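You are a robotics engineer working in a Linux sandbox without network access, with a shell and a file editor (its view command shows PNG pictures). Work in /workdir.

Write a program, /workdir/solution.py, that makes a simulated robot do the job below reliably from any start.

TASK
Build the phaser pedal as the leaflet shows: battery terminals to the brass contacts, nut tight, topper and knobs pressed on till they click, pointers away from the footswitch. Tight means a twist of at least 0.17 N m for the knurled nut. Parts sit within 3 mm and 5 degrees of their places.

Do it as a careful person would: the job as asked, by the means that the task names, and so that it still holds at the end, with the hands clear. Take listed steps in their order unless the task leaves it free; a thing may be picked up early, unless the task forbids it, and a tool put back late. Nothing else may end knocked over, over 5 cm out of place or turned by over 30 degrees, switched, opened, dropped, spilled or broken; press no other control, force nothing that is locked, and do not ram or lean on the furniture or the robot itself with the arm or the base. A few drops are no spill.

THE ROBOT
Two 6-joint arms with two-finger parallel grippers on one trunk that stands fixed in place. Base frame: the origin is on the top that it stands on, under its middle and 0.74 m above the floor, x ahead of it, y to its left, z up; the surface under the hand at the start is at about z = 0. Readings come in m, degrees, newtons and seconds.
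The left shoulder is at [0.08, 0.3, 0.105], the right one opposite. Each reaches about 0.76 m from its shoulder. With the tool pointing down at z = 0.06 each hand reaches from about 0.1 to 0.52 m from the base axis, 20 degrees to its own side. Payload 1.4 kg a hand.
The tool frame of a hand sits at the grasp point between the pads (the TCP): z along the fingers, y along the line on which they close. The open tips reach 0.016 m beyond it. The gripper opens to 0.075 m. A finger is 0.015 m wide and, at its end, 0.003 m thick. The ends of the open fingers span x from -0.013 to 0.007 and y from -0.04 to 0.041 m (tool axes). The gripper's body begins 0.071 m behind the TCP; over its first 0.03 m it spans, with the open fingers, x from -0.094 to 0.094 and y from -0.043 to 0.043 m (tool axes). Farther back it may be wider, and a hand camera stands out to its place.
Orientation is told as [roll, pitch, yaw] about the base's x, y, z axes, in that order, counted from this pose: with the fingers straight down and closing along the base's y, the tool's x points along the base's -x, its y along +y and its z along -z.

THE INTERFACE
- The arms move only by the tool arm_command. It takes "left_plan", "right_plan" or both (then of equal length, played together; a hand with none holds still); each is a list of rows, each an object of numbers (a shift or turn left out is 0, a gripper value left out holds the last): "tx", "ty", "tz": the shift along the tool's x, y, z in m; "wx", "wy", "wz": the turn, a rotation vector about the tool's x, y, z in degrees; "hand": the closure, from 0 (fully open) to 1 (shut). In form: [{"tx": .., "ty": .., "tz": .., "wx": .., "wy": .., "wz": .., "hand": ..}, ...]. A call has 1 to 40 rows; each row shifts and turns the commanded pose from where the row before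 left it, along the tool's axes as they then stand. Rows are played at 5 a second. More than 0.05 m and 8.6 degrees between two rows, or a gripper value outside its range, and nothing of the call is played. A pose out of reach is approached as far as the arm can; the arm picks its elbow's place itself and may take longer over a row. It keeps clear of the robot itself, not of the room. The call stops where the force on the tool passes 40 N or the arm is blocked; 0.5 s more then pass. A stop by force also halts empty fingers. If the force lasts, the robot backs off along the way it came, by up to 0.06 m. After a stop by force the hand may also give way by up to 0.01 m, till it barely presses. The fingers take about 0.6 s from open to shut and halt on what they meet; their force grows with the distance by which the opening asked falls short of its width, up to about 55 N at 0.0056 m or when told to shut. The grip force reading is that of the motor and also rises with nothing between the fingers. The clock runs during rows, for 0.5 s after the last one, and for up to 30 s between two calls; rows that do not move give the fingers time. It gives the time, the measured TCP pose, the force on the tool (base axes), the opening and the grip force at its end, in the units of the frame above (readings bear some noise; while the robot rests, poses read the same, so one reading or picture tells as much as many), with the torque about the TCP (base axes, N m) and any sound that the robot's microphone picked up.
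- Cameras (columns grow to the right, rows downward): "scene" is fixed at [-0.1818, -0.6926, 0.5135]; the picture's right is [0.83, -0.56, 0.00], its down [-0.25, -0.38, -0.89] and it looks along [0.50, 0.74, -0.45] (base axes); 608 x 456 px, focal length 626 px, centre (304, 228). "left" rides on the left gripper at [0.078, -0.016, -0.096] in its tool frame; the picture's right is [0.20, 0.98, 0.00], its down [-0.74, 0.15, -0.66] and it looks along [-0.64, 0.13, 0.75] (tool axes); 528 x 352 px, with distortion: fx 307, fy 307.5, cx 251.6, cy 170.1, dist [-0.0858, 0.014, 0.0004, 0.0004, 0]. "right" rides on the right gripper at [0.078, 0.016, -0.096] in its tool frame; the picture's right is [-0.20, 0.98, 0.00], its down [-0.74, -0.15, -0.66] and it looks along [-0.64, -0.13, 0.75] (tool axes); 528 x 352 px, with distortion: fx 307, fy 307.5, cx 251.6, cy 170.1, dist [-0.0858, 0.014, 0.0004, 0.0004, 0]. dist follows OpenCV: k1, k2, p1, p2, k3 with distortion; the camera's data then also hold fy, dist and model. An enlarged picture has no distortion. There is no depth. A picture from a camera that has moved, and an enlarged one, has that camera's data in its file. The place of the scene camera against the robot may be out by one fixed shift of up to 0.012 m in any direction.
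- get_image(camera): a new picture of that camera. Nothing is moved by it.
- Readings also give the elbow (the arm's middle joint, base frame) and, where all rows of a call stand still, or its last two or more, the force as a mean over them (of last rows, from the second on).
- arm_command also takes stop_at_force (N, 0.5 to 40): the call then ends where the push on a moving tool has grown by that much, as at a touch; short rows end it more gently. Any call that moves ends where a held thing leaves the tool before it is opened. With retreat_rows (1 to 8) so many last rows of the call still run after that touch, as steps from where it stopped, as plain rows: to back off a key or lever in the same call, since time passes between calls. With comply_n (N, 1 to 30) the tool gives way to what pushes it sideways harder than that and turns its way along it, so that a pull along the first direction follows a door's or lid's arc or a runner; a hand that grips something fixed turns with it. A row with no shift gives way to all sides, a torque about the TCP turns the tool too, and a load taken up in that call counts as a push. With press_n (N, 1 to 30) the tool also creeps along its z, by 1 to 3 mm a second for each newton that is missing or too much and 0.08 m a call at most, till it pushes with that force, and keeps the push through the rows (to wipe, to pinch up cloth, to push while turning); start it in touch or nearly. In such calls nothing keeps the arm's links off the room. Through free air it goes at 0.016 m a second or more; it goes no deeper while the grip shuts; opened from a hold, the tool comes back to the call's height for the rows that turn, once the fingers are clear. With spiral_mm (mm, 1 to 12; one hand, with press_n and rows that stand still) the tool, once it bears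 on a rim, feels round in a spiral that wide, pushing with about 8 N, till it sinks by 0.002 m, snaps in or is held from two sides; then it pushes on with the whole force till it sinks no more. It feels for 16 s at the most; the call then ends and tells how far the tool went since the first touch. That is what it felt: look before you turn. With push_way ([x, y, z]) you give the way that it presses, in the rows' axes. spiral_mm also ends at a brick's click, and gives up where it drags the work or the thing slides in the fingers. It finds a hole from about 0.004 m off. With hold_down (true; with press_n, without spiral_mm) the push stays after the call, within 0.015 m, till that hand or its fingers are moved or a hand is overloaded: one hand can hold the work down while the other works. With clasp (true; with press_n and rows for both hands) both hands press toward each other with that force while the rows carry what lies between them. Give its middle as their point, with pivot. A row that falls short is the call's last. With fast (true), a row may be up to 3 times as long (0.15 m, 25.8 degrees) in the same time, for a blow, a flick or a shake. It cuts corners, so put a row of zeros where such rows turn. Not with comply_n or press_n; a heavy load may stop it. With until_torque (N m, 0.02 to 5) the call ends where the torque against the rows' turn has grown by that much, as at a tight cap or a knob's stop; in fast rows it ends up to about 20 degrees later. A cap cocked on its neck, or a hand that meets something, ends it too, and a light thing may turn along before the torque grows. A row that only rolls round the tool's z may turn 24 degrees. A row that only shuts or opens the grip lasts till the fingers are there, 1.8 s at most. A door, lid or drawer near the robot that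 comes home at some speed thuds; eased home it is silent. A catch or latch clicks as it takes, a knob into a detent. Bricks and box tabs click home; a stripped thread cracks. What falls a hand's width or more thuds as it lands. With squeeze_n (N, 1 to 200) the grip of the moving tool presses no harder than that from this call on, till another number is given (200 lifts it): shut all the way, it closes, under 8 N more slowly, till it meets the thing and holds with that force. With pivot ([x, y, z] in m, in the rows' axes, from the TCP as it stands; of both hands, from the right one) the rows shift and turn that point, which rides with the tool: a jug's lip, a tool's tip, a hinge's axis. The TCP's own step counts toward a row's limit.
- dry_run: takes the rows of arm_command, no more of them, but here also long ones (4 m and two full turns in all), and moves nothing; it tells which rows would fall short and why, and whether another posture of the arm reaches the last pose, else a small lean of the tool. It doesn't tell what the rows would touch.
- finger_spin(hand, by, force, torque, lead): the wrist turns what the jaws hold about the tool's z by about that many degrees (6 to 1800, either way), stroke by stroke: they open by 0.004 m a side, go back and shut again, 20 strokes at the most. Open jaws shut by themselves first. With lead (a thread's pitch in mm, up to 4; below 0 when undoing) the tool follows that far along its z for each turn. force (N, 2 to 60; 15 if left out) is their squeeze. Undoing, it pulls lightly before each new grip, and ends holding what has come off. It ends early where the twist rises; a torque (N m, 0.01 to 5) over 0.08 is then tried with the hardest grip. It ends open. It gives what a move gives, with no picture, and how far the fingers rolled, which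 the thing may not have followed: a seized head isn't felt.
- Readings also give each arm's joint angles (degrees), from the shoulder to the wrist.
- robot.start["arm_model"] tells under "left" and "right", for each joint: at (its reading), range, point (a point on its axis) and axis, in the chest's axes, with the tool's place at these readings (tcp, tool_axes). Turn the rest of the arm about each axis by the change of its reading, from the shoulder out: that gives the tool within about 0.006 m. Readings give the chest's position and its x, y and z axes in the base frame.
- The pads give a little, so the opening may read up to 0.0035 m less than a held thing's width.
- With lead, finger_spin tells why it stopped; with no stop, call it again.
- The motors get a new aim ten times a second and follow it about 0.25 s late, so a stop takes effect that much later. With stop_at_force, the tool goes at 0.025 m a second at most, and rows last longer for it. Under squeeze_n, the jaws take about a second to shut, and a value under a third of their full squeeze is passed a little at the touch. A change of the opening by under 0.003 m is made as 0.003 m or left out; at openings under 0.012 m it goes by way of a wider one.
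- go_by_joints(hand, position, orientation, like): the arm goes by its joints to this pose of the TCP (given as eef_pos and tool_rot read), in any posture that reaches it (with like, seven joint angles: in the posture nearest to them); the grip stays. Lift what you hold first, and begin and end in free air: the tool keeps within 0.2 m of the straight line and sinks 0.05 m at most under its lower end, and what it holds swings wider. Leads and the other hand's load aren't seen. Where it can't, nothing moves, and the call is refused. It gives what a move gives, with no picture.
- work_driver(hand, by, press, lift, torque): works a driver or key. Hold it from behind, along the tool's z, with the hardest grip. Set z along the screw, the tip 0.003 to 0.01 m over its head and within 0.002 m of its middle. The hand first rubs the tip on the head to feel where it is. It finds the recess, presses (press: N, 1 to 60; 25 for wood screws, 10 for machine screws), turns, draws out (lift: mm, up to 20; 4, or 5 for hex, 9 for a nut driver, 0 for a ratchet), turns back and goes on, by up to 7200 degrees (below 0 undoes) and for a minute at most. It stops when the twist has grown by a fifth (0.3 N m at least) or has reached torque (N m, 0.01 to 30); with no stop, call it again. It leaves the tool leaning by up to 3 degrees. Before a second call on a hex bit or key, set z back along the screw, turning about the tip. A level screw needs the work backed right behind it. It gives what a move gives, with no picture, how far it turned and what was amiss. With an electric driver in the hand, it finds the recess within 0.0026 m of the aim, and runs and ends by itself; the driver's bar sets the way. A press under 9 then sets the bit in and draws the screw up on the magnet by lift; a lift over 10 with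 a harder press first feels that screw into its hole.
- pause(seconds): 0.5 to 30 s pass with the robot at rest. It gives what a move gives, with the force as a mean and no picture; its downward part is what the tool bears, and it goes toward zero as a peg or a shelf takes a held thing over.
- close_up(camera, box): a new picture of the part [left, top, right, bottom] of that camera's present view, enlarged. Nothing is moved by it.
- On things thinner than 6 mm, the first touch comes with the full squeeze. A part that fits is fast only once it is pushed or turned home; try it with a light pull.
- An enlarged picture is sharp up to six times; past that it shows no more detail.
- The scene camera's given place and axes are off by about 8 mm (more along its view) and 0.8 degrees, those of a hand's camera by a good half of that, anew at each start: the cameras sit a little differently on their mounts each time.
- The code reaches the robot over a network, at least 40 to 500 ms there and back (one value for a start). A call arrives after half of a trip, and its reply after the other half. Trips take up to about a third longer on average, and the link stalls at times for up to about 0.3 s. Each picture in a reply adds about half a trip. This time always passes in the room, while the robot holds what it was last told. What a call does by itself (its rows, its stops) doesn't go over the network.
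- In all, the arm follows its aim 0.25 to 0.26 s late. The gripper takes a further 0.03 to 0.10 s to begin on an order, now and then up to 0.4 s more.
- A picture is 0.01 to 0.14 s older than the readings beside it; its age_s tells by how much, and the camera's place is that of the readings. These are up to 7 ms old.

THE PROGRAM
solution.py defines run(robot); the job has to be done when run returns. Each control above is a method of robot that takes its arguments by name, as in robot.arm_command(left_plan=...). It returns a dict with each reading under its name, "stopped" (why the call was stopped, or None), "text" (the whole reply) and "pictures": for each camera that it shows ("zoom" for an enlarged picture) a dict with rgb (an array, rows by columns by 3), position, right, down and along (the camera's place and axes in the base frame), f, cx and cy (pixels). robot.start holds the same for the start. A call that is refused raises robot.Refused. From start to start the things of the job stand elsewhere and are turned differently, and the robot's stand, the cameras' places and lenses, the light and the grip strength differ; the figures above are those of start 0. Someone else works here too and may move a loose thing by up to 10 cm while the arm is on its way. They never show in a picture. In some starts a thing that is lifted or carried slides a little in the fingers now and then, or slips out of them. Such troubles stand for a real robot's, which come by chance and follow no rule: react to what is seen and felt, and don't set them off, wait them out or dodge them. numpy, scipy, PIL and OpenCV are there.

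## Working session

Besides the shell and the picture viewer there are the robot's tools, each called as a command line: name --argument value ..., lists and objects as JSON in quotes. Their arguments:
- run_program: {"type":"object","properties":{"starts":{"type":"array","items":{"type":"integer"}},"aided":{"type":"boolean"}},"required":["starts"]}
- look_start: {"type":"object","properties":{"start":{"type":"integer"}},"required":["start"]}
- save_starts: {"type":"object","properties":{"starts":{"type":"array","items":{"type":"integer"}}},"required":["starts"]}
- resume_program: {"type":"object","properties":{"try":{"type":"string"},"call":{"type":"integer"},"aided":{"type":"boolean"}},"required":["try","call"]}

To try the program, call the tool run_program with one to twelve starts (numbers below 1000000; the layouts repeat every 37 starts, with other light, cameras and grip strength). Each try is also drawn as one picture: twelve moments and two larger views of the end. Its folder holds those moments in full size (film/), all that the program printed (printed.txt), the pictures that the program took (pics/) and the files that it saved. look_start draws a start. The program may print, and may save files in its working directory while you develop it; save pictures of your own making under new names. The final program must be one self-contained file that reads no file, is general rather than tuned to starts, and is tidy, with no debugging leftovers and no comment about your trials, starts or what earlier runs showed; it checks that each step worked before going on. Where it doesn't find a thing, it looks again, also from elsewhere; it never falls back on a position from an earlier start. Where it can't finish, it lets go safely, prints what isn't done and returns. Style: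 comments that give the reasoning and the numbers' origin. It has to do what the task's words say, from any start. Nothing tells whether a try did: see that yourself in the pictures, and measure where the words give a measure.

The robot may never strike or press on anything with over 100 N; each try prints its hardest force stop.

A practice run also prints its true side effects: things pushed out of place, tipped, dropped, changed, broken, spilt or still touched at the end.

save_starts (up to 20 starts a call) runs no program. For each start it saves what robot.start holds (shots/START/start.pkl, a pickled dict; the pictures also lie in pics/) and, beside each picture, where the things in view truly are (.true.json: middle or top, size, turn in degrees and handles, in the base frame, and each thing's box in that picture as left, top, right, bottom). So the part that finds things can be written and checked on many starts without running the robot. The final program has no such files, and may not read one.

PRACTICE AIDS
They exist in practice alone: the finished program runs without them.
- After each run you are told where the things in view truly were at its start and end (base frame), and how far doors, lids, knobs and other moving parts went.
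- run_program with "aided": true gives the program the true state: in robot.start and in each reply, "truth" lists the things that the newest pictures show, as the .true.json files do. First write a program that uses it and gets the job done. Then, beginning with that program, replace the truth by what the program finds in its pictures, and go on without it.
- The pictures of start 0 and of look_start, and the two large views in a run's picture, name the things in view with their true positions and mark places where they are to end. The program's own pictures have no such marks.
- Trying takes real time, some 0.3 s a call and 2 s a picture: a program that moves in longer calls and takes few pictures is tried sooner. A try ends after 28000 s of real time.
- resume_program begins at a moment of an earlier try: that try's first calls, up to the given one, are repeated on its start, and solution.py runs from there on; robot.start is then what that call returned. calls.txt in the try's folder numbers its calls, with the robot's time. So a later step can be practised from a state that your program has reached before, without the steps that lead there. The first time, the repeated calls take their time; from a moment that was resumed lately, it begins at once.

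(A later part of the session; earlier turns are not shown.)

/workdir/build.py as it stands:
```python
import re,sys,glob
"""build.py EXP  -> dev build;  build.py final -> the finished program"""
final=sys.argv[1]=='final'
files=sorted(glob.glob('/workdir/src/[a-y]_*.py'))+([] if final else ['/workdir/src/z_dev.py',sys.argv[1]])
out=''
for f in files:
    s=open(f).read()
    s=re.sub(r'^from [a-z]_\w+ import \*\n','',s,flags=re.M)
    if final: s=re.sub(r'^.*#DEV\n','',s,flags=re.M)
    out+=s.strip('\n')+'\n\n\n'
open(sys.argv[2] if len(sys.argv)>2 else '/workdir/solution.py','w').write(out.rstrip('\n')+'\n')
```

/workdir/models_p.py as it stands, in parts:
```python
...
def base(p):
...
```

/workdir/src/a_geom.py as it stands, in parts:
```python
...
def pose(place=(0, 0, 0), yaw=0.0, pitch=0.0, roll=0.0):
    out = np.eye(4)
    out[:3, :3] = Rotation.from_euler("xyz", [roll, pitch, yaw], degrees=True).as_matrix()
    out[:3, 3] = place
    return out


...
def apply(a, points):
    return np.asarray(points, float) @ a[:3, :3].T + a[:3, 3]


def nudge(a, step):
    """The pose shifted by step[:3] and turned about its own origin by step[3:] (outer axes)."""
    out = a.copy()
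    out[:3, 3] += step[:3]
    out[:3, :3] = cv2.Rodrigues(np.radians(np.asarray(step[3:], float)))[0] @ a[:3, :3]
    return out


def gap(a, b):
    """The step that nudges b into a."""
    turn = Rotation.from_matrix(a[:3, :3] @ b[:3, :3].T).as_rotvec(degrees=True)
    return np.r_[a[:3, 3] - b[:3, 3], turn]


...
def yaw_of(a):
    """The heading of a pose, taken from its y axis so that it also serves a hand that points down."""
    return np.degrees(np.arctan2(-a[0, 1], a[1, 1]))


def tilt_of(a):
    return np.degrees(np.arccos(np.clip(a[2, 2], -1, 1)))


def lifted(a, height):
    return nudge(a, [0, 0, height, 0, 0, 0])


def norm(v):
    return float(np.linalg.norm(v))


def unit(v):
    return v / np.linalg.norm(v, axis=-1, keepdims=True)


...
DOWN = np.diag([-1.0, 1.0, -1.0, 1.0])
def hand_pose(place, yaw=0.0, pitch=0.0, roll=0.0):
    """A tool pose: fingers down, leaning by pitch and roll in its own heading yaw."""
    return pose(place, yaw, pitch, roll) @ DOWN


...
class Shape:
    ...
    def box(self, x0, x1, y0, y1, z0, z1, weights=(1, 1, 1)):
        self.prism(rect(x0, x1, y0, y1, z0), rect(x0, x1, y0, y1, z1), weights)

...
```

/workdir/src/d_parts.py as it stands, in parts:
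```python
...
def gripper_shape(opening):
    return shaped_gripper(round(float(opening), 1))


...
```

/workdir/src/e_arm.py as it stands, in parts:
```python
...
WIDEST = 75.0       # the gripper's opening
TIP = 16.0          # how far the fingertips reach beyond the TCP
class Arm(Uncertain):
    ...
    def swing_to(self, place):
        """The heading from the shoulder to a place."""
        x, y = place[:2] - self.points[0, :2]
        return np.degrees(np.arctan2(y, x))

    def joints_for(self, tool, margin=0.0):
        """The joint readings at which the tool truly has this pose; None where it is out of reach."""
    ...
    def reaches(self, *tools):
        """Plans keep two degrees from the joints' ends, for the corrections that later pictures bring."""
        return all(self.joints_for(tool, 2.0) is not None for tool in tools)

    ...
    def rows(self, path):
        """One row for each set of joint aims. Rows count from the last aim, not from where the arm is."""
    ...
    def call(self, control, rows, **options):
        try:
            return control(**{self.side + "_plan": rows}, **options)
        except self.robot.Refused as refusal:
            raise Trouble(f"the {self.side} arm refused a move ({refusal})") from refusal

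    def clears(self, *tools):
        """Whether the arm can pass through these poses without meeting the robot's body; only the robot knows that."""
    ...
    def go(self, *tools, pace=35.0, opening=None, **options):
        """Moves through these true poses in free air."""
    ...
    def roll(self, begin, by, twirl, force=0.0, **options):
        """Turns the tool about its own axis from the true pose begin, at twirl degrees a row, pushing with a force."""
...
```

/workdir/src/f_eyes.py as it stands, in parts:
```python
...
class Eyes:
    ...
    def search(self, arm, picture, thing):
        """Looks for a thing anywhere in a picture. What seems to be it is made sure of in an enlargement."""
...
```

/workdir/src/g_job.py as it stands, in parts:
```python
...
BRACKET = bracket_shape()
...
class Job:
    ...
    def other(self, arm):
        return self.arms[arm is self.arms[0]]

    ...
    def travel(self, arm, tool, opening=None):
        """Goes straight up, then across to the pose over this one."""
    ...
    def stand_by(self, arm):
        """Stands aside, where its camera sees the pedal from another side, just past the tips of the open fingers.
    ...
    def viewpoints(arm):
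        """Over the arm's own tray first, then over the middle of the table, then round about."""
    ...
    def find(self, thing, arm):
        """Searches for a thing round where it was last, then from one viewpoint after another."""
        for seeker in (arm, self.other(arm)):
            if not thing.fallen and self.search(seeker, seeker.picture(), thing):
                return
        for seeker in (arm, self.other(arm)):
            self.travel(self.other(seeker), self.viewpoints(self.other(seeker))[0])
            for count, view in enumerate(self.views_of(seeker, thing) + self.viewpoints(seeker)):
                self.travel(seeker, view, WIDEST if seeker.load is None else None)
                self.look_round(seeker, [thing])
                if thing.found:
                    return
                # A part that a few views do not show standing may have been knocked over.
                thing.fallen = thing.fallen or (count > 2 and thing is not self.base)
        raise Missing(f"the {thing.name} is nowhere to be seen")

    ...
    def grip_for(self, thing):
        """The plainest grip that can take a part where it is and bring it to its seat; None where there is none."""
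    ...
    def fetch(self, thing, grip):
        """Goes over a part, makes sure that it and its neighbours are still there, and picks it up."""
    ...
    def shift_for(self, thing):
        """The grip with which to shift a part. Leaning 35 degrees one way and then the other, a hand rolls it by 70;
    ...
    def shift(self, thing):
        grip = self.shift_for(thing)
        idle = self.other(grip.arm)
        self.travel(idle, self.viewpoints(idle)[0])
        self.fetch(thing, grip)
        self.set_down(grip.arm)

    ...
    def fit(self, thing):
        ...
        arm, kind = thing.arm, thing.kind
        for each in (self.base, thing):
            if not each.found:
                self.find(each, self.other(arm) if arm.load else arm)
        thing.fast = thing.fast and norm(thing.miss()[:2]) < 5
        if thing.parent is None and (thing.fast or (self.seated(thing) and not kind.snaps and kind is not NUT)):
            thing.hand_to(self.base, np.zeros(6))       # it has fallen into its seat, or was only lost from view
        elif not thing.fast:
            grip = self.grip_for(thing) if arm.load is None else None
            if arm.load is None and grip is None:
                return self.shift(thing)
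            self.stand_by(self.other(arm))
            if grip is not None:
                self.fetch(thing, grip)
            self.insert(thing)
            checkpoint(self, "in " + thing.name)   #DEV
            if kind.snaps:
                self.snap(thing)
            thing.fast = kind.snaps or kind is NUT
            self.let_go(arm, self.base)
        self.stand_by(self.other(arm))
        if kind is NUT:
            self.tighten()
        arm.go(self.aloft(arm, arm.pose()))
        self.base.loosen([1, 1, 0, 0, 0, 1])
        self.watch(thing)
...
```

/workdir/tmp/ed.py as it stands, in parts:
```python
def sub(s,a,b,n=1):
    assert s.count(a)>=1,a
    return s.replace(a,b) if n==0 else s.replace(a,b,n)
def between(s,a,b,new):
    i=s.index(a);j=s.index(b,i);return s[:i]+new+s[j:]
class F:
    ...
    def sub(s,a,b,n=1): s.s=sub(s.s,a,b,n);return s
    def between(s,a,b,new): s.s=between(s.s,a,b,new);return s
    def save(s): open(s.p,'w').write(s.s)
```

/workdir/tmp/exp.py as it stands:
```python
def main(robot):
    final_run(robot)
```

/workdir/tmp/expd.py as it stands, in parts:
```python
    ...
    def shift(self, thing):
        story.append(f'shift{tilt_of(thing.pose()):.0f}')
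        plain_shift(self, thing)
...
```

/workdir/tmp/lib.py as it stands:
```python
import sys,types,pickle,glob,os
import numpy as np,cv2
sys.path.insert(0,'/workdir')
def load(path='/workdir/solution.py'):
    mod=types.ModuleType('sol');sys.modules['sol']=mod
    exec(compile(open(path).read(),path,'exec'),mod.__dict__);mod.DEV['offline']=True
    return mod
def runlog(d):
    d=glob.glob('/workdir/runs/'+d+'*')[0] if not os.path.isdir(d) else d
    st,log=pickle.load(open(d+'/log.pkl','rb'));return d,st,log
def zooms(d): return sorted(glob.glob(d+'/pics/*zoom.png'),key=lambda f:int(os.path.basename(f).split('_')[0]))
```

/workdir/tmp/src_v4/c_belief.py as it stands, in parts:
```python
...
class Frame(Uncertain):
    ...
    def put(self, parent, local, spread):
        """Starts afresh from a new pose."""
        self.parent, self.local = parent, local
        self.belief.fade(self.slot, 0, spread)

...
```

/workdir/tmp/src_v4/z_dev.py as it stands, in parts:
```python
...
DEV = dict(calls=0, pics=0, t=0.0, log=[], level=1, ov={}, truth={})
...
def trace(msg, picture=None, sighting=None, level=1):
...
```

```bash
cd /workdir; python3 build.py tmp/exp.py; cd tmp; cat > clear.py <<'E'
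from lib import *
from scipy.spatial import cKDTree
S=load();np.set_printoptions(precision=0,suppress=True)
def cloud(w):
    out=[]
    for s in S.gripper_shape(w).solids+S.BRACKET.solids:
        lv=np.linspace(s[:4],s[4:],7);out.append(np.linspace(lv,np.roll(lv,1,1),10,endpoint=False).reshape(-1,3))
    return np.vstack(out)
def dist(A,B,wa=30,wb=75):
    a,b=S.apply(A,cloud(wa)),S.apply(B,cloud(wb));d,i=cKDTree(a).query(b);k=d.argmin()
    return d[k],cloud(wa)[i[k]],cloud(wb)[k]
P=lambda p,r:S.hand_pose(1000*np.array(p),r[2],r[1],r[0])
if __name__=='__main__':
  for l,r in (((([0.1948,-0.0346,0.0841],[-1.3,-2.3,-94.1]),([0.1033,-0.1609,0.2107],[1.6,-23,58.2]))),
   (([0.2318,-0.0589,0.0412],[1.4,0.2,-89.8]),([0.1208,-0.1719,0.2087],[-0.4,-21.6,55.1])),
   (([0.2585,-0.0632,0.109],[-1.5,-6.1,-94.5]),([0.1403,-0.1747,0.1749],[7,-12.3,15.8])),
   (([0.2321,-0.033,0.1083],[0.6,2.1,-90.3]),([0.1497,-0.1868,0.1768],[12.1,-9,16.6]))):
    print(dist(P(*l),P(*r)))
  st=pickle.load(open('/workdir/shots/0/start.pkl','rb'))
  m=st['arm_model']['right']
  for k in m: print(k,np.round(np.array(m[k])*(1000 if k in('point','tcp') else 1),1).tolist())
E
python3 clear.py; grep -A1 "^[0-9]" layouts.txt | head -5; grep "pedal base" layouts.txt | cut -c1-60
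```

```text
(np.float64(39.85703341553435), array([ -94.,  -34., -160.]), array([-45., -38., -35.]))
(np.float64(39.36863795879707), array([ -94.,  -43., -160.]), array([-16., -41.,   2.]))
(np.float64(4.998270537441496), array([ -94.,  -43., -145.]), array([-94.,  26., -71.]))
(np.float64(1.8312076460640307), array([ -94.,  -17., -160.]), array([-88.,  48., -68.]))
at [0.4, 26.6, 0.0, 73.3, 81.8, 89.6, 0.3]
range [[-148.0, 173.0], [-88.0, 118.0], [0.0, 0.0], [2.0, 175.0], [-88.0, 88.0], [2.0, 178.0], [-118.0, 118.0]]
point [[60.0, -300.0, -40.9], [80.0, -299.8, 0.0], [80.0, -299.8, 0.0], [198.4, -299.0, 236.0], [450.1, -297.3, 252.7], [487.2, -297.1, 177.5], [446.7, -297.2, 143.5]]
axis [[0.0, 0.0, 1.0], [-0.0, 1.0, 0.0], [0.0, 0.0, 0.0], [-0.0, 1.0, 0.0], [-0.0, 1.0, 0.0], [-1.0, -0.0, 0.0], [-0.0, 0.0, -1.0]]
slides [0, 0, 0, 0, 0, 0, 0]
tcp [398.6, -296.4, 13.9]
tool_axes [[-1.0, -0.0, 0.0], [-0.0, 1.0, 0.0], [-0.0, 0.0, -1.0]]
0 [-0.1818 -0.6926  0.5135] 626.4 [0.4, 0.2962, 0.1086] [0.3988, -0.2964, 0.1187] [0.0001, -0.0001, 0.105] 307.0 307.0
     pedal base [0.244, -0.054, 0.034] [0.064, 0.15, 0.067] -108.0
--
1 [-0.518   0.9573  0.6442] 626.4 [0.398, 0.2959, 0.112] [0.3985, -0.2966, 0.1187] [-0.0, 0.0001, 0.105] 307.0 307.0
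     pedal base [0.302, -0.036, 0.034] [0.064, 0.15, 0.067] -93.0
     pedal base [0.244, -0.054, 0.034] [0.064, 0.15, 0.067] 
     pedal base [0.302, -0.036, 0.034] [0.064, 0.15, 0.067] 
     pedal base [0.268, -0.058, 0.034] [0.064, 0.15, 0.067] 
     pedal base [0.255, -0.04, 0.034] [0.064, 0.15, 0.067] -
     pedal base [0.298, -0.021, 0.034] [0.064, 0.15, 0.067] 
     pedal base [0.258, -0.037, 0.034] [0.064, 0.15, 0.067] 
     pedal base [0.247, -0.048, 0.034] [0.064, 0.15, 0.067] 
     pedal base [0.285, -0.066, 0.034] [0.064, 0.15, 0.067] 
     pedal base [0.301, -0.043, 0.034] [0.064, 0.15, 0.067] 
     pedal base [0.233, -0.049, 0.034] [0.064, 0.15, 0.067] 
     pedal base [0.296, -0.056, 0.034] [0.064, 0.15, 0.067] 
     pedal base [0.285, -0.026, 0.034] [0.064, 0.15, 0.067] 
     pedal base [0.22, -0.05, 0.034] [0.064, 0.15, 0.067] -9
     pedal base [0.228, -0.012, 0.034] [0.064, 0.15, 0.067] 
     pedal base [0.245, -0.013, 0.034] [0.064, 0.15, 0.067] 
     pedal base [0.244, -0.015, 0.034] [0.064, 0.15, 0.067] 
     pedal base [0.302, -0.027, 0.034] [0.064, 0.15, 0.067] 
     pedal base [0.281, -0.06, 0.034] [0.064, 0.15, 0.067] -
     pedal base [0.241, -0.018, 0.034] [0.064, 0.15, 0.067] 
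     pedal base [0.277, -0.031, 0.034] [0.064, 0.15, 0.067] 
```

```bash
cd /workdir/tmp; cat > clear2.py <<'E'
from clear import *
from itertools import product
from numpy.linalg import norm
import clear
W=S.Shape();W.box(-105,17,-50,50,-290,-160)
def cloud(w,c={}):
    if w not in c:
        out=[]
        for s in S.gripper_shape(w).solids+S.BRACKET.solids+W.solids:
            lv=np.linspace(s[:4],s[4:],7);out.append(np.linspace(lv,np.roll(lv,1,1),8,endpoint=False).reshape(-1,3))
        c[w]=np.vstack(out)
    return c[w]
clear.cloud=cloud
print(dist(P([0.1948,-0.0346,0.0841],[-1.3,-2.3,-94.1]),P([0.1033,-0.1609,0.2107],[1.6,-23,58.2]))[0],dist(P([0.2318,-0.0589,0.0412],[1.4,0.2,-89.8]),P([0.1208,-0.1719,0.2087],[-0.4,-21.6,55.1]))[0])
st=pickle.load(open('/workdir/shots/0/start.pkl','rb'))
job=S.Job(type('R',(),dict(start=st,Refused=KeyError)))
S.DEV['level']=0
got=[]
job.travel=lambda arm,tool,opening=None:got.append(tool)
for x,y,yaw in product((190,220,245,270,300,330),(-90,-60,-35,-10,30),(0,)):
    job.base.put(None,S.pose((x,y,1.5),yaw),np.ones(6));B=job.base.pose();row=[]
    for arm in job.arms[::-1]:
        job.stand_by(arm);sb=got[-1]
        if arm.side=='right': work=[B@S.hand_pose((px,py,z),t) for (px,py,t),z in product(((-19,-16.5,-90),(28,-14,-90),(28,14,-90),(46,0,0)),(30,70,115))]
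        else: work=[B@S.hand_pose((px,py,z),t) for (px,py,t),z in product([(-49,0,t) for t in range(-60,170,20)]+[(0,0,0),(46,14,0)],(65,115))]
        row.append(f"{arm.side} {sb[:3,3]} y{S.yaw_of(sb):.0f} clear {min(dist(w,sb)[0] for w in work):.0f} h{norm(sb[:2,3]-B[:2,3]):.0f}")
    print(x,y,*row,sep='   ')
E
python3 clear2.py
```

```text
4.038328285566755 2.9392683201575984
190   -90   right [ 180. -215.  155.] y-0 clear 0 h125   left [ 88. 125. 232.] y-60 clear 37 h238
190   -60   right [  93. -193.  181.] y62 clear 2 h165   left [ 71. 173. 199.] y-70 clear 77 h261
190   -35   right [  38. -192.  174.] y42 clear 37 h218   left [ 24. 167. 198.] y-47 clear 65 h262
190   -10   right [  56. -156.  203.] y42 clear 3 h198   left [ 90. 159. 204.] y-67 clear 3 h197
190   30   right [  23. -172.  198.] y47 clear 78 h262   left [ 52. 172. 203.] y-40 clear 1 h198
220   -90   right [  83. -184.  180.] y29 clear 2 h166   left [104. 118. 232.] y-56 clear 33 h238
220   -60   right [ 111. -184.  181.] y56 clear 1 h165   left [ 85. 164. 199.] y-66 clear 74 h261
220   -35   right [  69. -163.  203.] y35 clear 9 h198   left [ 54. 135. 232.] y-41 clear 23 h238
220   -10   right [ 106. -171.  203.] y49 clear 3 h198   left [ 33. 174. 198.] y-41 clear 62 h262
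220   30   right [  38. -159.  198.] y43 clear 81 h262   left [ 70. 159. 203.] y-35 clear 1 h198
245   -90   right [ 120. -198.  181.] y49 clear 2 h165   left [118. 111. 232.] y-53 clear 31 h238
245   -60   right [  81. -170.  203.] y28 clear 17 h198   left [112. 137. 232.] y-51 clear 31 h238
245   -35   right [  86. -153.  203.] y31 clear 13 h198   left [ 69. 125. 232.] y-37 clear 20 h238
245   -10   right [ 118. -160.  204.] y57 clear 3 h197   left [ 47. 162. 198.] y-38 clear 60 h262
245   30   right [  68. -129.  233.] y37 clear 46 h238   left [115. 179. 203.] y-44 clear 3 h198
270   -90   right [  93. -178.  203.] y21 clear 27 h198   left [133. 105. 232.] y-50 clear 31 h238
270   -60   right [  99. -160.  203.] y25 clear 22 h198   left [127. 130. 232.] y-48 clear 28 h238
270   -35   right [ 128. -172.  204.] y52 clear 3 h197   left [ 85. 115. 232.] y-34 clear 20 h238
270   -10   right [  58. -164.  198.] y33 clear 90 h262   left [ 80. 133. 232.] y-32 clear 19 h238
270   30   right [  84. -119.  233.] y34 clear 50 h238   left [129. 167. 204.] y-52 clear 2 h197
300   -90   right [ 117. -166.  203.] y17 clear 33 h198   left [149.  93. 233.] y-58 clear 30 h237
300   -60   right [ 143. -179.  204.] y45 clear 1 h197   left [145. 121. 232.] y-44 clear 25 h238
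300   -35   right [  72. -165.  198.] y26 clear 98 h262   left [139. 141. 232.] y-43 clear 24 h238
300   -10   right [  97. -135.  233.] y26 clear 58 h238   left [101. 121. 232.] y-28 clear 16 h238
300   30   right [ 138. -145.  233.] y42 clear 42 h238   left [ 73. 162. 198.] y-27 clear 55 h262
330   -90   right [ 160. -189.  204.] y38 clear 13 h197   left [169.  85. 233.] y-55 clear 27 h237
330   -60   right [  90. -165.  198.] y20 clear 107 h262   left [163. 108. 233.] y-53 clear 26 h237
330   -35   right [ 116. -138.  233.] y21 clear 67 h238   left [160. 131. 232.] y-39 clear 22 h238
330   -10   right [ 120. -123.  233.] y23 clear 63 h238   left [153. 150. 232.] y-37 clear 20 h238
330   30   right [ 159. -135.  233.] y39 clear 45 h238   left [116. 135. 232.] y-21 clear 15 h238
```

```bash
cd /workdir/tmp; cat > clear3.py <<'E'
exec(open('clear2.py').read().split("for x,y,yaw")[0])
UP=S.UP
def cands(arm,target):
    eye=arm.told_mount[:3,3];ray=S.unit(np.array([0,0,S.TIP+8])-eye)
    for distance,pitch,swing in product((470,430,400),(-20,-28,-36,-12),(0,8,-8,16,-16,24,-24,36,-36)):
      for roll in (0,20,-20,35,-35):
        tool=S.hand_pose((0,0,0),arm.swing_to(target)+swing*arm.sign,pitch)@S.nudge(np.eye(4),np.r_[0,0,0,roll*ray])
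        tool[:3,3]=target-S.apply(tool,eye+distance*ray)
        if norm(tool[:2,3]-arm.points[0,:2])>110 and norm(tool[:2,3])>140 and arm.reaches(tool,S.lifted(tool,10)):
            yield (distance,pitch,swing,roll),tool;break
for x,y in ((220,-60),(220,-35),(220,-10),(245,-60),(245,-10),(270,-60),(270,-35),(300,-60)):
    job.base.put(None,S.pose((x,y,1.5),0),np.ones(6));B=job.base.pose();arm=job.arms[1]
    work=[B@S.hand_pose((px,py,z),t) for (px,py,t),z in product(((-19,-16.5,-90),(28,-14,-90)),(30,110))]
    print(x,y)
    r=[(min(dist(w,t)[0] for w in work),k,t) for k,t in cands(arm,B[:3,3]+40*UP)]
    for c,k,t in sorted(r,key=lambda e:-e[0])[:6]: print('   ',k,t[:3,3],round(c))
E
python3 clear3.py
```

```text
4.038328285566755 2.9392683201575984
220 -60
220 -35
    (400, -20, 24, 35) [  32. -139.  214.] 46
    (400, -20, 16, 35) [  48. -165.  214.] 33
220 -10
    (400, -36, 24, 20) [   4. -143.  150.] 101
    (400, -28, 16, 20) [  37. -159.  184.] 61
    (400, -28, 8, 20) [  60. -183.  184.] 54
    (430, -20, 16, 35) [  34. -161.  232.] 53
    (400, -28, -36, -35) [ 212. -246.  184.] 52
    (400, -28, -24, -20) [ 167. -239.  185.] 49
245 -60
    (400, -20, 24, 35) [  46. -143.  214.] 58
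    (400, -20, 16, 35) [  60. -169.  214.] 43
245 -10
    (400, -36, 16, 20) [  40. -159.  150.] 96
    (430, -28, 16, 35) [  32. -165.  197.] 94
    (400, -36, 8, 20) [  62. -186.  150.] 88
    (430, -28, 8, 20) [  54. -190.  198.] 83
    (400, -36, -24, -35) [ 171. -252.  150.] 72
    (400, -28, 16, 20) [  53. -147.  184.] 65
270 -60
    (400, -28, 24, 35) [  47. -139.  182.] 97
    (400, -28, 16, 35) [  60. -170.  182.] 82
    (400, -20, 24, 35) [  67. -130.  214.] 65
    (400, -20, 16, 35) [  78. -158.  214.] 49
    (400, -12, 24, 35) [  90. -119.  242.] 31
    (400, -20, -36, -35) [ 214. -267.  215.] 6
270 -35
    (400, -36, 16, 20) [  51. -162.  150.] 103
    (400, -28, 16, 20) [  65. -152.  184.] 72
    (430, -20, 16, 35) [  62. -153.  232.] 68
    (400, -28, 8, 20) [  83. -179.  184.] 62
    (400, -28, -36, -35) [ 224. -266.  184.] 44
    (400, -28, -24, -20) [ 180. -252.  185.] 41
300 -60
    (400, -36, 16, 20) [  68. -161.  150.] 112
    (400, -36, 8, 20) [  84. -192.  150.] 101
    (400, -28, 24, 20) [  72. -121.  184.] 96
    (400, -28, 16, 20) [  83. -152.  184.] 82
    (430, -20, 16, 35) [  80. -153.  232.] 80
    (400, -28, 8, 20) [  98. -182.  184.] 70
```

```bash
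cd /workdir/tmp; cp -r ../src src_v5; python3 - <<'E'
from ed import *
F('g').between('    def stand_by(self, arm):','    # -- Finding things','''    def withdraw(self):
        """Both hands go back over their trays; first the one that has come farther across, and is in the way."""
        for arm in sorted(self.arms, key=lambda arm: arm.sign * arm.pose()[1, 3]):
            self.travel(arm, self.viewpoints(arm)[0])

    def stand_by(self, arm):
        """Stands aside, where its camera sees the pedal from another side, just past the tips of the open fingers.
        From 430 mm it still sees a quarter of a millimetre."""
        target, eye = self.base.pose()[:3, 3] + 40 * UP, arm.told_mount[:3, 3]
        ray, work = unit((TIP + 8) * UP - eye), apply(self.base.pose(), (-30, 0, 0))
        ways = []
        for distance, pitch, swing, roll in product((430, 400, 370, 340), (-20, -28), range(-40, 25, 8),
                                                    (0, 20, -20, 35, -35)):
            tool = hand_pose((0, 0, 0), arm.swing_to(target) + swing * arm.sign, pitch)
            tool = tool @ nudge(np.eye(4), np.r_[0, 0, 0, roll * ray])
            tool[:3, 3] = target - apply(tool, eye + distance * ray)
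            # It keeps away from its own shoulder and from the mast between the shoulders.
            if norm(tool[:2, 3] - arm.points[0, :2]) > 110 and norm(tool[:2, 3]) > 140:
                # The working wrist and these open fingers take up 185 mm between them; 45 mm are for safety.
                crowding = max(0, 230 - norm(tool[:2, 3] - work[:2]))
                there = norm(gap(tool, arm.pose())) < 30
                ways.append((crowding + 0.1 * (abs(swing) + abs(roll) - pitch) + 0.02 * distance - 10 * there, tool))
        tool = next((tool for _, tool in sorted(ways, key=lambda way: way[0]) if arm.reaches(tool, lifted(tool, 10))),
                    self.viewpoints(arm)[0])
        trace(f'  standby {tool[:3, 3]} y{yaw_of(tool):.0f} t{tilt_of(tool @ DOWN):.0f} h{norm(tool[:2, 3] - work[:2]):.0f}')   #DEV
        if norm(gap(tool, arm.pose())) > 30 or arm.opening < WIDEST - 5:
            self.travel(arm, tool, WIDEST)

''').save()
E
sed -i 's/range(-40, 25, 8),/range(-40, 41, 8),/' ../src/g_job.py; cat ed.py; cd ..; python3 build.py tmp/exp.py; cd tmp; time python3 clear2.py
```

```text
def sub(s,a,b,n=1):
    assert s.count(a)>=1,a
    return s.replace(a,b) if n==0 else s.replace(a,b,n)
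def between(s,a,b,new):
    i=s.index(a);j=s.index(b,i);return s[:i]+new+s[j:]
class F:
    def __init__(s,n):
        import glob;s.p=glob.glob(f'/workdir/src/{n}_*.py')[0];s.s=open(s.p).read()
    def sub(s,a,b,n=1): s.s=sub(s.s,a,b,n);return s
    def between(s,a,b,new): s.s=between(s.s,a,b,new);return s
    def save(s): open(s.p,'w').write(s.s)
4.038328285566755 2.9392683201575984
190   -90   right [ 161. -254.  179.] y114 clear 1 h166   left [ 77. 146. 199.] y-72 clear 78 h261
190   -60   right [ 175. -242.  156.] y104 clear 3 h183   left [ 71. 173. 199.] y-70 clear 77 h261
190   -35   right [ 178. -244.  169.] y116 clear 26 h210   left [140. 195. 184.] y-85 clear 63 h235
190   -10   right [  21. -176.  182.] y32 clear 57 h237   left [161. 223. 184.] y-101 clear 60 h235
190   30   right [ 139. -200.  185.] y85 clear 57 h235   left [179. 239. 169.] y-116 clear 32 h209
220   -90   right [ 173. -267.  155.] y104 clear 2 h183   left [ 91. 137. 199.] y-68 clear 75 h261
220   -60   right [ 207. -250.  197.] y120 clear 3 h190   left [ 85. 164. 199.] y-66 clear 74 h261
220   -35   right [ 219. -245.  169.] y119 clear 28 h210   left [ 79. 185. 199.] y-64 clear 73 h261
220   -10   right [ 167. -239.  185.] y95 clear 49 h235   left [ 46. 186. 198.] y-45 clear 64 h262
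220   30   right [ 152. -195.  185.] y80 clear 53 h235   left [224. 239. 170.] y-110 clear 42 h209
245   -90   right [ 182. -269.  197.] y104 clear 1 h190   left [104. 130. 199.] y-65 clear 73 h261
245   -60   right [ 192. -263.  169.] y104 clear 17 h210   left [ 97. 156. 199.] y-63 clear 72 h261
245   -35   right [ 165. -257.  184.] y99 clear 37 h236   left [ 91. 176. 199.] y-61 clear 70 h261
245   -10   right [  54. -190.  198.] y40 clear 83 h262   left [ 60. 175. 198.] y-42 clear 62 h262
245   30   right [  90. -181.  200.] y61 clear 70 h262   left [198. 261. 183.] y-107 clear 50 h236
270   -90   right [ 191. -284.  169.] y97 clear 13 h210   left [118. 123. 199.] y-62 clear 71 h261
270   -60   right [  60. -170.  182.] y15 clear 82 h237   left [111. 147. 199.] y-60 clear 70 h261
270   -35   right [ 208. -263.  184.] y103 clear 40 h236   left [105. 167. 199.] y-58 clear 68 h261
270   -10   right [  69. -178.  198.] y37 clear 86 h262   left [ 98. 186. 199.] y-56 clear 66 h261
270   30   right [ 103. -172.  200.] y58 clear 71 h262   left [213. 258. 184.] y-94 clear 54 h235
300   -90   right [  77. -171.  182.] y8 clear 96 h237   left [136. 114. 199.] y-58 clear 68 h261
300   -60   right [ 212. -279.  184.] y97 clear 36 h236   left [129. 138. 199.] y-56 clear 67 h261
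300   -35   right [  82. -181.  198.] y30 clear 93 h262   left [122. 157. 199.] y-54 clear 65 h261
300   -10   right [ 110. -189.  200.] y50 clear 73 h262   left [115. 175. 199.] y-52 clear 64 h261
300   30   right [ 121. -161.  200.] y54 clear 71 h262   left [ 83. 177. 198.] y-31 clear 56 h262
330   -90   right [ 245. -310.  184.] y98 clear 36 h236   left [156. 105. 199.] y-55 clear 66 h261
330   -60   right [  97. -181.  198.] y24 clear 101 h262   left [148. 128. 199.] y-53 clear 64 h261
330   -35   right [ 122. -194.  200.] y44 clear 76 h262   left [142. 146. 199.] y-51 clear 63 h261
330   -10   right [ 130. -178.  200.] y47 clear 74 h262   left [135. 164. 199.] y-49 clear 62 h261
330   30   right [ 141. -150.  200.] y51 clear 72 h262   left [124. 190. 199.] y-45 clear 59 h261
real	0m9.020s
user	0m9.143s
sys	0m0.064s
```

```bash
cd /workdir; cat > tmp/expc.py <<'E'
import re
def main(robot):
    job = Job(robot)
    for arm in job.arms:
        arm.go(hand_pose((330, arm.sign * 290, 130)), job.viewpoints(arm)[0])
    k = int(round(abs(robot.start['left_eef_pos'][2]) * 1e4))
    for side, bases in ((1, ((220, -50), (245, -55), (228, -12), (270, -58), (258, -37), (300, -50))), (0, ((220, -50), (228, -12), (300, -20)))):
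      arm, work = job.arms[side], job.arms[1 - side]
      for x, y in bases:
        B = pose((x, y, 1.5)); target = B[:3, 3] + 40 * UP; eye = arm.told_mount[:3, 3]; ray = unit((TIP + 8) * UP - eye)
        seen = []
        for distance, pitch, swing in product((430, 380, 340), (-20, -28, -36), (0, 12, 24, -24, -36) if side else (0, 12, -12)):
            for roll in (0, 20, -20, 35, -35):
                tool = hand_pose((0, 0, 0), arm.swing_to(target) + swing * arm.sign, pitch) @ nudge(np.eye(4), np.r_[0, 0, 0, roll * ray])
                tool[:3, 3] = target - apply(tool, eye + distance * ray)
                if norm(tool[:2, 3] - arm.points[0, :2]) > 110 and norm(tool[:2, 3]) > 140 and arm.reaches(tool, lifted(tool, 10)):
                    seen.append(((distance, pitch, swing, roll), tool)); break
        for key, tool in seen:
            if norm(tool[:2, 3] - B[:2, 3]) < (185 if side else 215): continue
            if not arm.clears(tool):
                print(side, x, y, key, 'BODY'); continue
            try: arm.go(tool)
            except Trouble as t:
                print(side, x, y, key, t); continue
            out = []
            ws = [(-19, -16.5, -90, 25), (-19, -16.5, -90, 110)] if side else [(-49, 0, t, 70) for t in (-50, 50, 140)]
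            for px, py, t, z in ws:
                w = B @ hand_pose((px, py, z), t); d = np.r_[unit(tool[:2, 3] - w[:2, 3]), 0, 0, 0, 0]
                steps = list(range(-30, 100, 6))
                aims = [work.joints_for(nudge(w, s * d)) for s in steps]
                n = next((i for i, q in enumerate(aims) if q is None), len(aims))
                if n == 0: out.append('-'); continue
                lead = list(np.linspace(work.aim, aims[0], 10))[1:-1]
                text = work.call(robot.dry_run, work.rows(lead + aims[:n]))['text']
                m = re.search(r'rows? (\d+)', text) if 'fall short' in text else None
                out.append(f'>{steps[n - 1]}' if m is None else f"{steps[0] + 6 * (int(m[1]) - len(lead) - 1)}{'o' if 'other arm' in text else 'b' if 'body' in text else '?'}")
                last = text
            print(side, x, y, key, tool[:3, 3].round(), f'h{norm(tool[:2, 3] - B[:2, 3]):.0f}', *out)
      arm.go(job.viewpoints(arm)[0])
    print(last[:300])
E
python3 build.py tmp/expc.py
```

```text
(no output)
```

run_program --starts '[37]'

```text
start 37: the program ran to its end; ended at 313 s after 451 calls; force stops 0; side effects: none; picture: runs/037_start37/film.png
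truly, at the start (base frame, m): pedal base middle [0.244, -0.054, 0.034], turned -108.0 degrees; pedal jack middle [0.176, 0.23, 0.016], turned -86.0 degrees; pedal jack middle [0.231, 0.234, 0.016], turned -86.0 degrees; block battery middle [0.296, 0.197, 0.015], turned -86.0 degrees; phaser circuit board middle [0.2, 0.161, 0.032], turned -86.0 degrees; pedal shell middle [0.24, -0.195, 0.027], turned -90.0 degrees; knurled nut middle [0.18, -0.253, 0.011], turned 0.0 degrees; footswitch topper middle [0.21, -0.297, 0.013], turned 0.0 degrees; pointer knob middle [0.24, -0.253, 0.015], turned -90.0 degrees; pointer knob middle [0.27, -0.297, 0.015], turned -90.0 degrees; pointer knob middle [0.3, -0.253, 0.015], turned -90.0 degrees; teal band t-shirt middle [0.463, -0.321, 0.032], its own corners (two of the hem, then the upper outer ends) [[0.384, -0.325, 0.001], [0.456, -0.317, 0.001], [0.512, -0.419, 0.001], [0.408, -0.244, 0.001]], the middle of its top edge [0.547, -0.343, 0.005], 21% lying open; pedal leaflet middle [0.531, 0.249, 0.133], turned -94.0 degrees; pedal hardware board middle [0.24, -0.235, 0.005], turned -90.0 degrees; pedal electronics board middle [0.238, 0.193, 0.008], turned -86.0 degrees; toaster browning dial middle [0.372, 0.7, 0.178], turned to 100.0 degrees (shut 0.0, open 250.0)
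truly, at the end (base frame, m): pedal base middle [0.244, -0.054, 0.034], turned -108.0 degrees; pedal jack middle [0.176, 0.23, 0.016], turned -86.0 degrees; pedal jack middle [0.231, 0.234, 0.016], turned -86.0 degrees; block battery middle [0.296, 0.197, 0.015], turned -86.0 degrees; phaser circuit board middle [0.2, 0.161, 0.032], turned -86.0 degrees; pedal shell middle [0.24, -0.195, 0.027], turned -90.0 degrees; knurled nut middle [0.18, -0.253, 0.011], turned 0.0 degrees; footswitch topper middle [0.21, -0.297, 0.013], turned 0.0 degrees; pointer knob middle [0.24, -0.253, 0.015], turned -90.0 degrees; pointer knob middle [0.27, -0.297, 0.015], turned -90.0 degrees; pointer knob middle [0.3, -0.253, 0.015], turned -90.0 degrees; pedal electronics board middle [0.238, 0.193, 0.008], turned -86.0 degrees; pedal hardware board middle [0.24, -0.235, 0.005], turned -90.0 degrees; teal band t-shirt middle [0.463, -0.321, 0.032], its own corners (two of the hem, then the upper outer ends) [[0.384, -0.325, 0.001], [0.456, -0.317, 0.001], [0.512, -0.419, 0.001], [0.408, -0.244, 0.001]], the middle of its top edge [0.547, -0.343, 0.005], 21% lying open; pedal leaflet middle [0.531, 0.249, 0.133], turned -94.0 degrees
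truly, parts that move: toaster browning dial turns from 0 (shut) to 250 (open) degrees: 100 at the start, 100 to 100 on the way, 100 at the end
-50 (340, -36, 12, 0) [ 125. -141.  130.] h197 60o -
1 300 -50 (340, -36, 24, 0) [ 110. -103.  130.] h197 72o -
1 300 -50 (340, -36, -24, 0) [ 213. -227.  130.] h197 18o -
1 300 -50 (340, -36, -36, 0) [ 251. -241.  130.] h197 6o >-30
0 220 -50 (430, -28, 0, 0) [ 83. 172. 200.] h261 >66 >96 >96
0 220 -50 (430, -28, 12, -20) [ 42. 142. 199.] h261 >54 >96 84o
0 220 -50 (430, -28, -12, 0) [132. 195. 200.] h261 >90 90o >96
0 220 -50 (430, -36, 0, 0) [ 74. 189. 163.] h280 >66 >96 96o
0 220 -50 (430, -36, 12, 0) [ 28. 154. 163.] h280 >54 >96 90o
0 220 -50 (380, -28, 0, 0) [106. 134. 176.] h217 >72 54o 30o
0 220 -50 (380, -28, -12, 0) [147. 154. 176.] h217 >96 36o 30o
0 220 -50 (380, -36, 0, 0) [ 99. 150. 145.] h233 >66 72o 48o
0 220 -50 (380, -36, 12, -35) [ 64. 126. 142.] h235 >54 >96 42o
0 220 -50 (380, -36, -12, 0) BODY
0 228 -12 (430, -20, 12, -35) [ 55. 152. 232.] h238 >42 84o 54o
0 228 -12 (430, -28, 12, -20) [ 38. 168. 199.] h261 >42 >96 78o
0 228 -12 (380, -28, 0, 0) [102. 165. 176.] h217 >54 48o 24o
0 228 -12 (380, -28, 12, 0) [ 68. 135. 176.] h217 >42 72o 12o
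0 228 -12 (380, -28, -12, 0) [142. 187. 176.] h217 >72 42o 30o
0 228 -12 (380, -36, 0, 0) [ 94. 179. 145.] h233 >54 78o 48o
0 228 -12 (380, -36, 12, 0) [ 57. 147. 145.] h233 >42 96o 36o
0 228 -12 (380, -36, -12, 0) [137. 203. 145.] h233 >72 60o 48o
0 300 -20 (430, -20, 0, -35) [137. 154. 232.] h238 >96 84o 60o
0 300 -20 (430, -20, 12, -20) [104. 113. 234.] h237 >96 90o 36o
0 300 -20 (430, -28, 0, 0) [118. 167. 200.] h261 >96 >96 78o
0 300 -20 (430, -28, 12, 0) [ 84. 125. 200.] h261 >96 >96 78o
0 300 -20 (430, -28, -12, 0) [161. 201. 200.] h261 >96 >96 96o
0 300 -20 (430, -36, 0, 0) [107. 183. 163.] h280 >96 >96 90o
0 300 -20 (430, -36, 12, 0) [ 69. 138. 163.] h280 >96 >96 96o
0 300 -20 (430, -36, -12, 0) [153. 219. 163.] h280 >96 >96 >96
0 300 -20 (380, -28, 0, 0) [149. 136. 176.] h217 >96 72o 24o
0 300 -20 (380, -28, 12, 0) [120. 101. 176.] h217 >96 78o 30o
0 300 -20 (380, -28, -12, 0) [185. 164. 176.] h217 >96 60o 42o
0 300 -20 (380, -36, 0, 0) [139. 149. 145.] h233 >96 >96 42o
0 300 -20 (380, -36, 12, 0) [108. 112. 145.] h233 >96 >96 48o
0 300 -20 (380, -36, -12, 0) [178. 179. 145.] h233 >96 90o 66o
right hand would fall short: row 25, 26, 27, 28, 29, 30 (row 25: the arm would meet the other arm; short by 0.008 m and 0.0 degrees; no clear posture reaches the last pose from here; it does with the tool turned by [19.0, 23.0, 0.0] degrees about the base axes)
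real 732.7726812362671 cpu 10.56783375
```

```bash
cd /workdir; grep "^1 " runs/037_start37/printed.txt | cut -c3- | head -100
```

```text
220 -50 (380, -20, 12, 20) [  66. -174.  204.] h198 42o >24
220 -50 (380, -20, 24, 35) [  43. -142.  202.] h199 54o >54
220 -50 (380, -20, -36, -35) [ 197. -247.  203.] h198 12o -6o
220 -50 (380, -28, 12, 20) [  51. -189.  175.] h219 72o >24
220 -50 (340, -36, 12, 0) [  67. -174.  130.] h197 54o >24
220 -50 (340, -36, 24, 0) [  44. -139.  130.] h197 60o >60
220 -50 (340, -36, -24, -20) BODY
220 -50 (340, -36, -36, -20) BODY
245 -55 (380, -20, 12, 20) [  82. -167.  204.] h198 54o >-18
245 -55 (380, -20, 24, 20) [  62. -130.  204.] h198 54o -
245 -55 (380, -20, -36, -35) [ 207. -250.  203.] h198 12o >-6
245 -55 (380, -28, 12, 20) [  66. -180.  175.] h219 72o >-18
245 -55 (380, -28, 24, 20) [  44. -140.  175.] h219 84o -
245 -55 (380, -28, -24, -35) [ 162. -258.  175.] h219 48o >-6
245 -55 (380, -28, -36, -35) [ 206. -270.  175.] h219 30o >-6
245 -55 (340, -36, 0, 0) BODY
245 -55 (340, -36, 12, 0) BODY
245 -55 (340, -36, 24, 0) [  63. -130.  130.] h197 66o -
245 -55 (340, -36, -24, 0) [ 179. -241.  130.] h197 6o >-6
245 -55 (340, -36, -36, 0) [ 219. -250.  130.] h197 12o >-6
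228 -12 (430, -20, 12, 35) [  49. -171.  232.] h239 >96 72o
228 -12 (380, -20, 0, 20) [ 109. -171.  204.] h198 36o 6o
228 -12 (380, -20, 12, 20) [  79. -142.  204.] h198 42o 30o
228 -12 (380, -20, -24, -20) [ 175. -202.  204.] h198 12o -12o
228 -12 (380, -20, -36, -20) [ 216. -209.  204.] h198 18o -30o
228 -12 (380, -28, 0, 0) [  96. -185.  176.] h218 54o 42o
228 -12 (380, -28, 12, 0) [  63. -154.  176.] h218 54o 60o
228 -12 (380, -28, -24, -20) [ 173. -223.  176.] h218 36o 12o
228 -12 (380, -28, -36, -20) [ 218. -230.  176.] h218 36o 0o
228 -12 (380, -36, 12, 0) [  51. -166.  145.] h234 90o >96
228 -12 (380, -36, -24, -20) BODY
228 -12 (380, -36, -36, -20) [ 220. -246.  144.] h235 42o 30o
228 -12 (340, -36, 0, 0) BODY
228 -12 (340, -36, 12, 0) [  80. -142.  130.] h197 54o 90o
228 -12 (340, -36, -24, 0) BODY
228 -12 (340, -36, -36, 0) [ 225. -209.  130.] h197 18o 18o
270 -58 (380, -20, 12, 20) [  99. -158.  204.] h198 54o -
270 -58 (380, -20, 24, 20) [  82. -121.  204.] h198 54o -
270 -58 (380, -20, -24, -35) [ 180. -235.  203.] h198 30o >-24
270 -58 (380, -20, -36, -35) [ 218. -250.  203.] h198 18o >-24
270 -58 (380, -28, 12, 0) [  81. -167.  176.] h218 60o -
270 -58 (380, -28, 24, 20) [  63. -130.  175.] h219 84o -
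270 -58 (380, -28, -24, -20) [ 177. -255.  176.] h218 42o >-24
270 -58 (380, -28, -36, -20) [ 220. -270.  176.] h218 36o >-24
270 -58 (380, -36, 12, 20) [  70. -181.  143.] h235 >96 -
270 -58 (380, -36, 24, 20) [  49. -137.  143.] h235 >96 -
270 -58 (340, -36, 0, 0) [ 125. -191.  130.] h197 54o -
270 -58 (340, -36, 12, 0) [ 100. -158.  130.] h197 54o -
270 -58 (340, -36, 24, 0) [  83. -121.  130.] h197 66o -
270 -58 (340, -36, -24, 0) [ 192. -239.  130.] h197 12o >-24
270 -58 (340, -36, -36, 0) [ 231. -251.  130.] h197 6o >-24
258 -37 (380, -20, 0, 20) [ 122. -181.  204.] h198 42o >18
258 -37 (380, -20, 12, 20) [  95. -149.  204.] h198 48o >36
258 -37 (380, -20, -24, -20) [ 183. -220.  204.] h198 12o >6
258 -37 (380, -20, -36, -20) [ 223. -231.  204.] h198 18o -24o
258 -37 (380, -28, 0, 0) [ 106. -194.  176.] h218 54o >18
258 -37 (380, -28, 12, 0) [  77. -159.  176.] h218 60o >42
258 -37 (380, -28, -24, -20) [ 179. -240.  176.] h218 42o >6
258 -37 (380, -28, -36, -20) [ 223. -252.  176.] h218 36o 0o
258 -37 (380, -36, 12, 0) [  65. -170.  145.] h234 90o >36
258 -37 (380, -36, -24, -20) BODY
258 -37 (380, -36, -36, -20) [ 222. -269.  144.] h235 48o >6
258 -37 (340, -36, 0, 0) BODY
258 -37 (340, -36, 12, 0) [  96. -149.  130.] h197 60o >36
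258 -37 (340, -36, 24, 35) [  78. -120.  127.] h198 72o >96
258 -37 (340, -36, -24, 0) BODY
258 -37 (340, -36, -36, 0) BODY
300 -50 (430, -20, 12, 35) [  89. -162.  232.] h239 >96 -
300 -50 (430, -28, 12, 35) [  69. -176.  197.] h263 >96 -
300 -50 (430, -28, -24, -35) [ 174. -280.  199.] h263 >60 -
300 -50 (380, -20, 0, 0) [ 145. -172.  205.] h197 24o -
300 -50 (380, -20, 12, 20) [ 124. -142.  204.] h198 54o -
300 -50 (380, -20, 24, 20) [ 109. -103.  204.] h198 54o -
300 -50 (380, -20, -24, -20) [ 204. -223.  204.] h198 12o -
300 -50 (380, -20, -36, -20) [ 242. -239.  204.] h198 12o >-30
300 -50 (380, -28, 0, 0) [ 131. -187.  176.] h218 54o -
300 -50 (380, -28, 12, 0) [ 106. -149.  176.] h218 60o -
300 -50 (380, -28, 24, 20) [  90. -111.  175.] h219 90o -
300 -50 (380, -28, -24, 0) [ 201. -244.  176.] h218 54o -
300 -50 (380, -28, -36, -20) [ 239. -259.  176.] h218 42o >-30
300 -50 (380, -36, 0, 0) [ 119. -199.  145.] h234 90o -
300 -50 (380, -36, 12, 0) [  92. -158.  145.] h234 96o -
300 -50 (380, -36, 24, 35) [  75. -120.  141.] h236 >96 -
300 -50 (380, -36, -24, 0) BODY
300 -50 (380, -36, -36, -20) BODY
300 -50 (340, -36, 0, 0) [ 148. -176.  130.] h197 54o -
300 -50 (340, -36, 12, 0) [ 125. -141.  130.] h197 60o -
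300 -50 (340, -36, 24, 0) [ 110. -103.  130.] h197 72o -
300 -50 (340, -36, -24, 0) [ 213. -227.  130.] h197 18o -
300 -50 (340, -36, -36, 0) [ 251. -241.  130.] h197 6o >-30
```

```bash
cd /workdir/tmp; python3 - <<'E'
from ed import *
F('g').between('    def stand_by(self, arm):','    # -- Finding things','''    def stand_by(self, arm):
        """Stands aside, where its camera sees the pedal from another side, just past the tips of the open fingers.
        From 430 mm it sees a quarter of a millimetre, and leaves the working hand 50 mm or more of room."""
        target, eye = self.base.pose()[:3, 3] + 40 * UP, arm.told_mount[:3, 3]
        ray = unit((TIP + 8) * UP - eye)
        for distance, pitch, swing, roll in product((430, 380, 340), (-28, -20), (12, 0, 24, -12), (0, 20, -20, 35, -35)):
            tool = hand_pose((0, 0, 0), arm.swing_to(target) + swing * -arm.sign * -1, pitch)
            tool = tool @ nudge(np.eye(4), np.r_[0, 0, 0, roll * ray])
            tool[:3, 3] = target - apply(tool, eye + distance * ray)
            # It keeps away from its own shoulder and from the mast between the shoulders.
            if (norm(tool[:2, 3] - arm.points[0, :2]) > 110 and norm(tool[:2, 3]) > 140
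                    and arm.reaches(tool, lifted(tool, 10))):
                break
        else:
            tool = hand_pose((170, arm.sign * 340, 150))        # out of the way, at least
        trace(f'  standby {distance} {pitch} {swing} {roll} {tool[:3, 3]}')   #DEV
        if norm(gap(tool, arm.pose())) > 30 or arm.opening < WIDEST - 5:
            self.travel(arm, tool, WIDEST)

'''.replace("swing * -arm.sign * -1","swing * arm.sign")).sub('''        for seeker in (arm, self.other(arm)):
            self.travel(self.other(seeker), self.viewpoints(self.other(seeker))[0])
''','''        for seeker in (arm, self.other(arm)):
            self.withdraw()
''').sub('''        grip = self.shift_for(thing)
        idle = self.other(grip.arm)
        self.travel(idle, self.viewpoints(idle)[0])
''','''        self.withdraw()
        grip = self.shift_for(thing)
''').sub('''            grip = self.grip_for(thing) if arm.load is None else None
            if arm.load is None and grip is None:
                return self.shift(thing)
            self.stand_by(self.other(arm))
            if grip is not None:
                self.fetch(thing, grip)
''','''            self.stand_by(self.other(arm))
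            if arm.load is None:
                grip = self.grip_for(thing)
                if grip is None:
                    return self.shift(thing)
                self.fetch(thing, grip)
''').save()
E
cd ..; python3 build.py tmp/exp.py; cd tmp; sed -i 's/S.DEV\[.level.\]=0/S.DEV["level"]=int(os.environ.get("L",0))/' clear2.py; L=1 python3 clear2.py | grep -v clear | awk '{$1="";$2="";print}' | paste - - | cut -c1-130
```

```text
 	  standby 340 -20 24 35 [ 44. -171. 178.]
  standby 430 -28 0 0 [ 77. 146. 199.]	  standby 340 -28 12 0 [ 56. -184. 156.]
  standby 430 -28 12 -20 [ 28. 146. 198.]	  standby 380 -28 12 20 [ 38. -192. 174.]
  standby 430 -28 12 -20 [ 24. 167. 198.]	  standby 380 -28 12 20 [ 44. -172. 174.]
  standby 430 -20 12 -35 [ 33. 171. 231.]	  standby 430 -28 12 20 [ 23. -172. 198.]
  standby 380 -28 12 -20 [ 39. 188. 174.]	  standby 340 -28 24 20 [ 51. -162. 155.]
  standby 430 -28 0 0 [ 91. 137. 199.]	  standby 380 -20 12 35 [ 65. -184. 202.]
  standby 430 -28 12 -20 [ 44. 134. 198.]	  standby 380 -28 12 20 [ 55. -178. 174.]
  standby 430 -28 12 -20 [ 39. 154. 198.]	  standby 430 -20 12 35 [ 45. -173. 232.]
  standby 430 -28 12 -20 [ 33. 174. 198.]	  standby 430 -28 12 20 [ 38. -159. 198.]
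  standby 380 -28 12 -20 [ 56. 174. 174.]	  standby 380 -20 24 35 [ 57. -155. 202.]
  standby 430 -28 0 0 [104. 130. 199.]	  standby 380 -28 12 20 [ 65. -184. 174.]
  standby 430 -28 12 -35 [ 60. 127. 196.]	  standby 380 -28 12 0 [ 69. -163. 176.]
  standby 430 -28 12 -20 [ 53. 143. 198.]	  standby 430 -28 12 35 [ 43. -179. 197.]
  standby 430 -28 12 -20 [ 47. 162. 198.]	  standby 430 -28 12 20 [ 52. -148. 198.]
  standby 380 -28 12 0 [ 70. 159. 175.]	  standby 380 -28 12 20 [ 76. -190. 174.]
  standby 430 -28 0 0 [118. 123. 199.]	  standby 380 -28 12 20 [ 83. -172. 174.]
  standby 430 -28 0 0 [111. 147. 199.]	  standby 430 -20 12 35 [ 71. -167. 232.]
  standby 430 -28 12 0 [ 66. 129. 199.]	  standby 430 -28 12 20 [ 58. -164. 198.]
  standby 430 -28 12 -20 [ 63. 150. 198.]	  standby 430 -28 12 0 [ 65. -133. 200.]
  standby 430 -28 12 -35 [ 53. 179. 196.]	  standby 380 -28 12 20 [ 99. -176. 174.]
  standby 430 -28 0 0 [136. 114. 199.]	  standby 430 -28 12 35 [ 67. -182. 197.]
  standby 430 -28 12 -35 [ 95. 105. 196.]	  standby 430 -28 12 20 [ 72. -165. 198.]
  standby 430 -28 12 0 [ 86. 116. 199.]	  standby 430 -28 12 20 [ 78. -150. 198.]
  standby 430 -28 12 0 [ 81. 133. 199.]	  standby 430 -28 12 0 [ 85. -120. 200.]
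  standby 430 -28 12 -20 [ 73. 162. 198.]	  standby 430 -28 12 35 [ 83. -182. 197.]
  standby 430 -28 12 -35 [122. 71. 196.]	  standby 430 -28 12 20 [ 90. -165. 198.]
  standby 430 -28 12 0 [113. 86. 199.]	  standby 430 -28 12 20 [ 95. -151. 198.]
  standby 430 -28 12 0 [108. 103. 199.]	  standby 430 -28 12 0 [ 99. -133. 200.]
  standby 430 -28 12 0 [103. 120. 199.]	  standby 430 -28 12 0 [ 107. -107. 200.]
  standby 430 -28 12 -20 [ 96. 148. 198.]	
```

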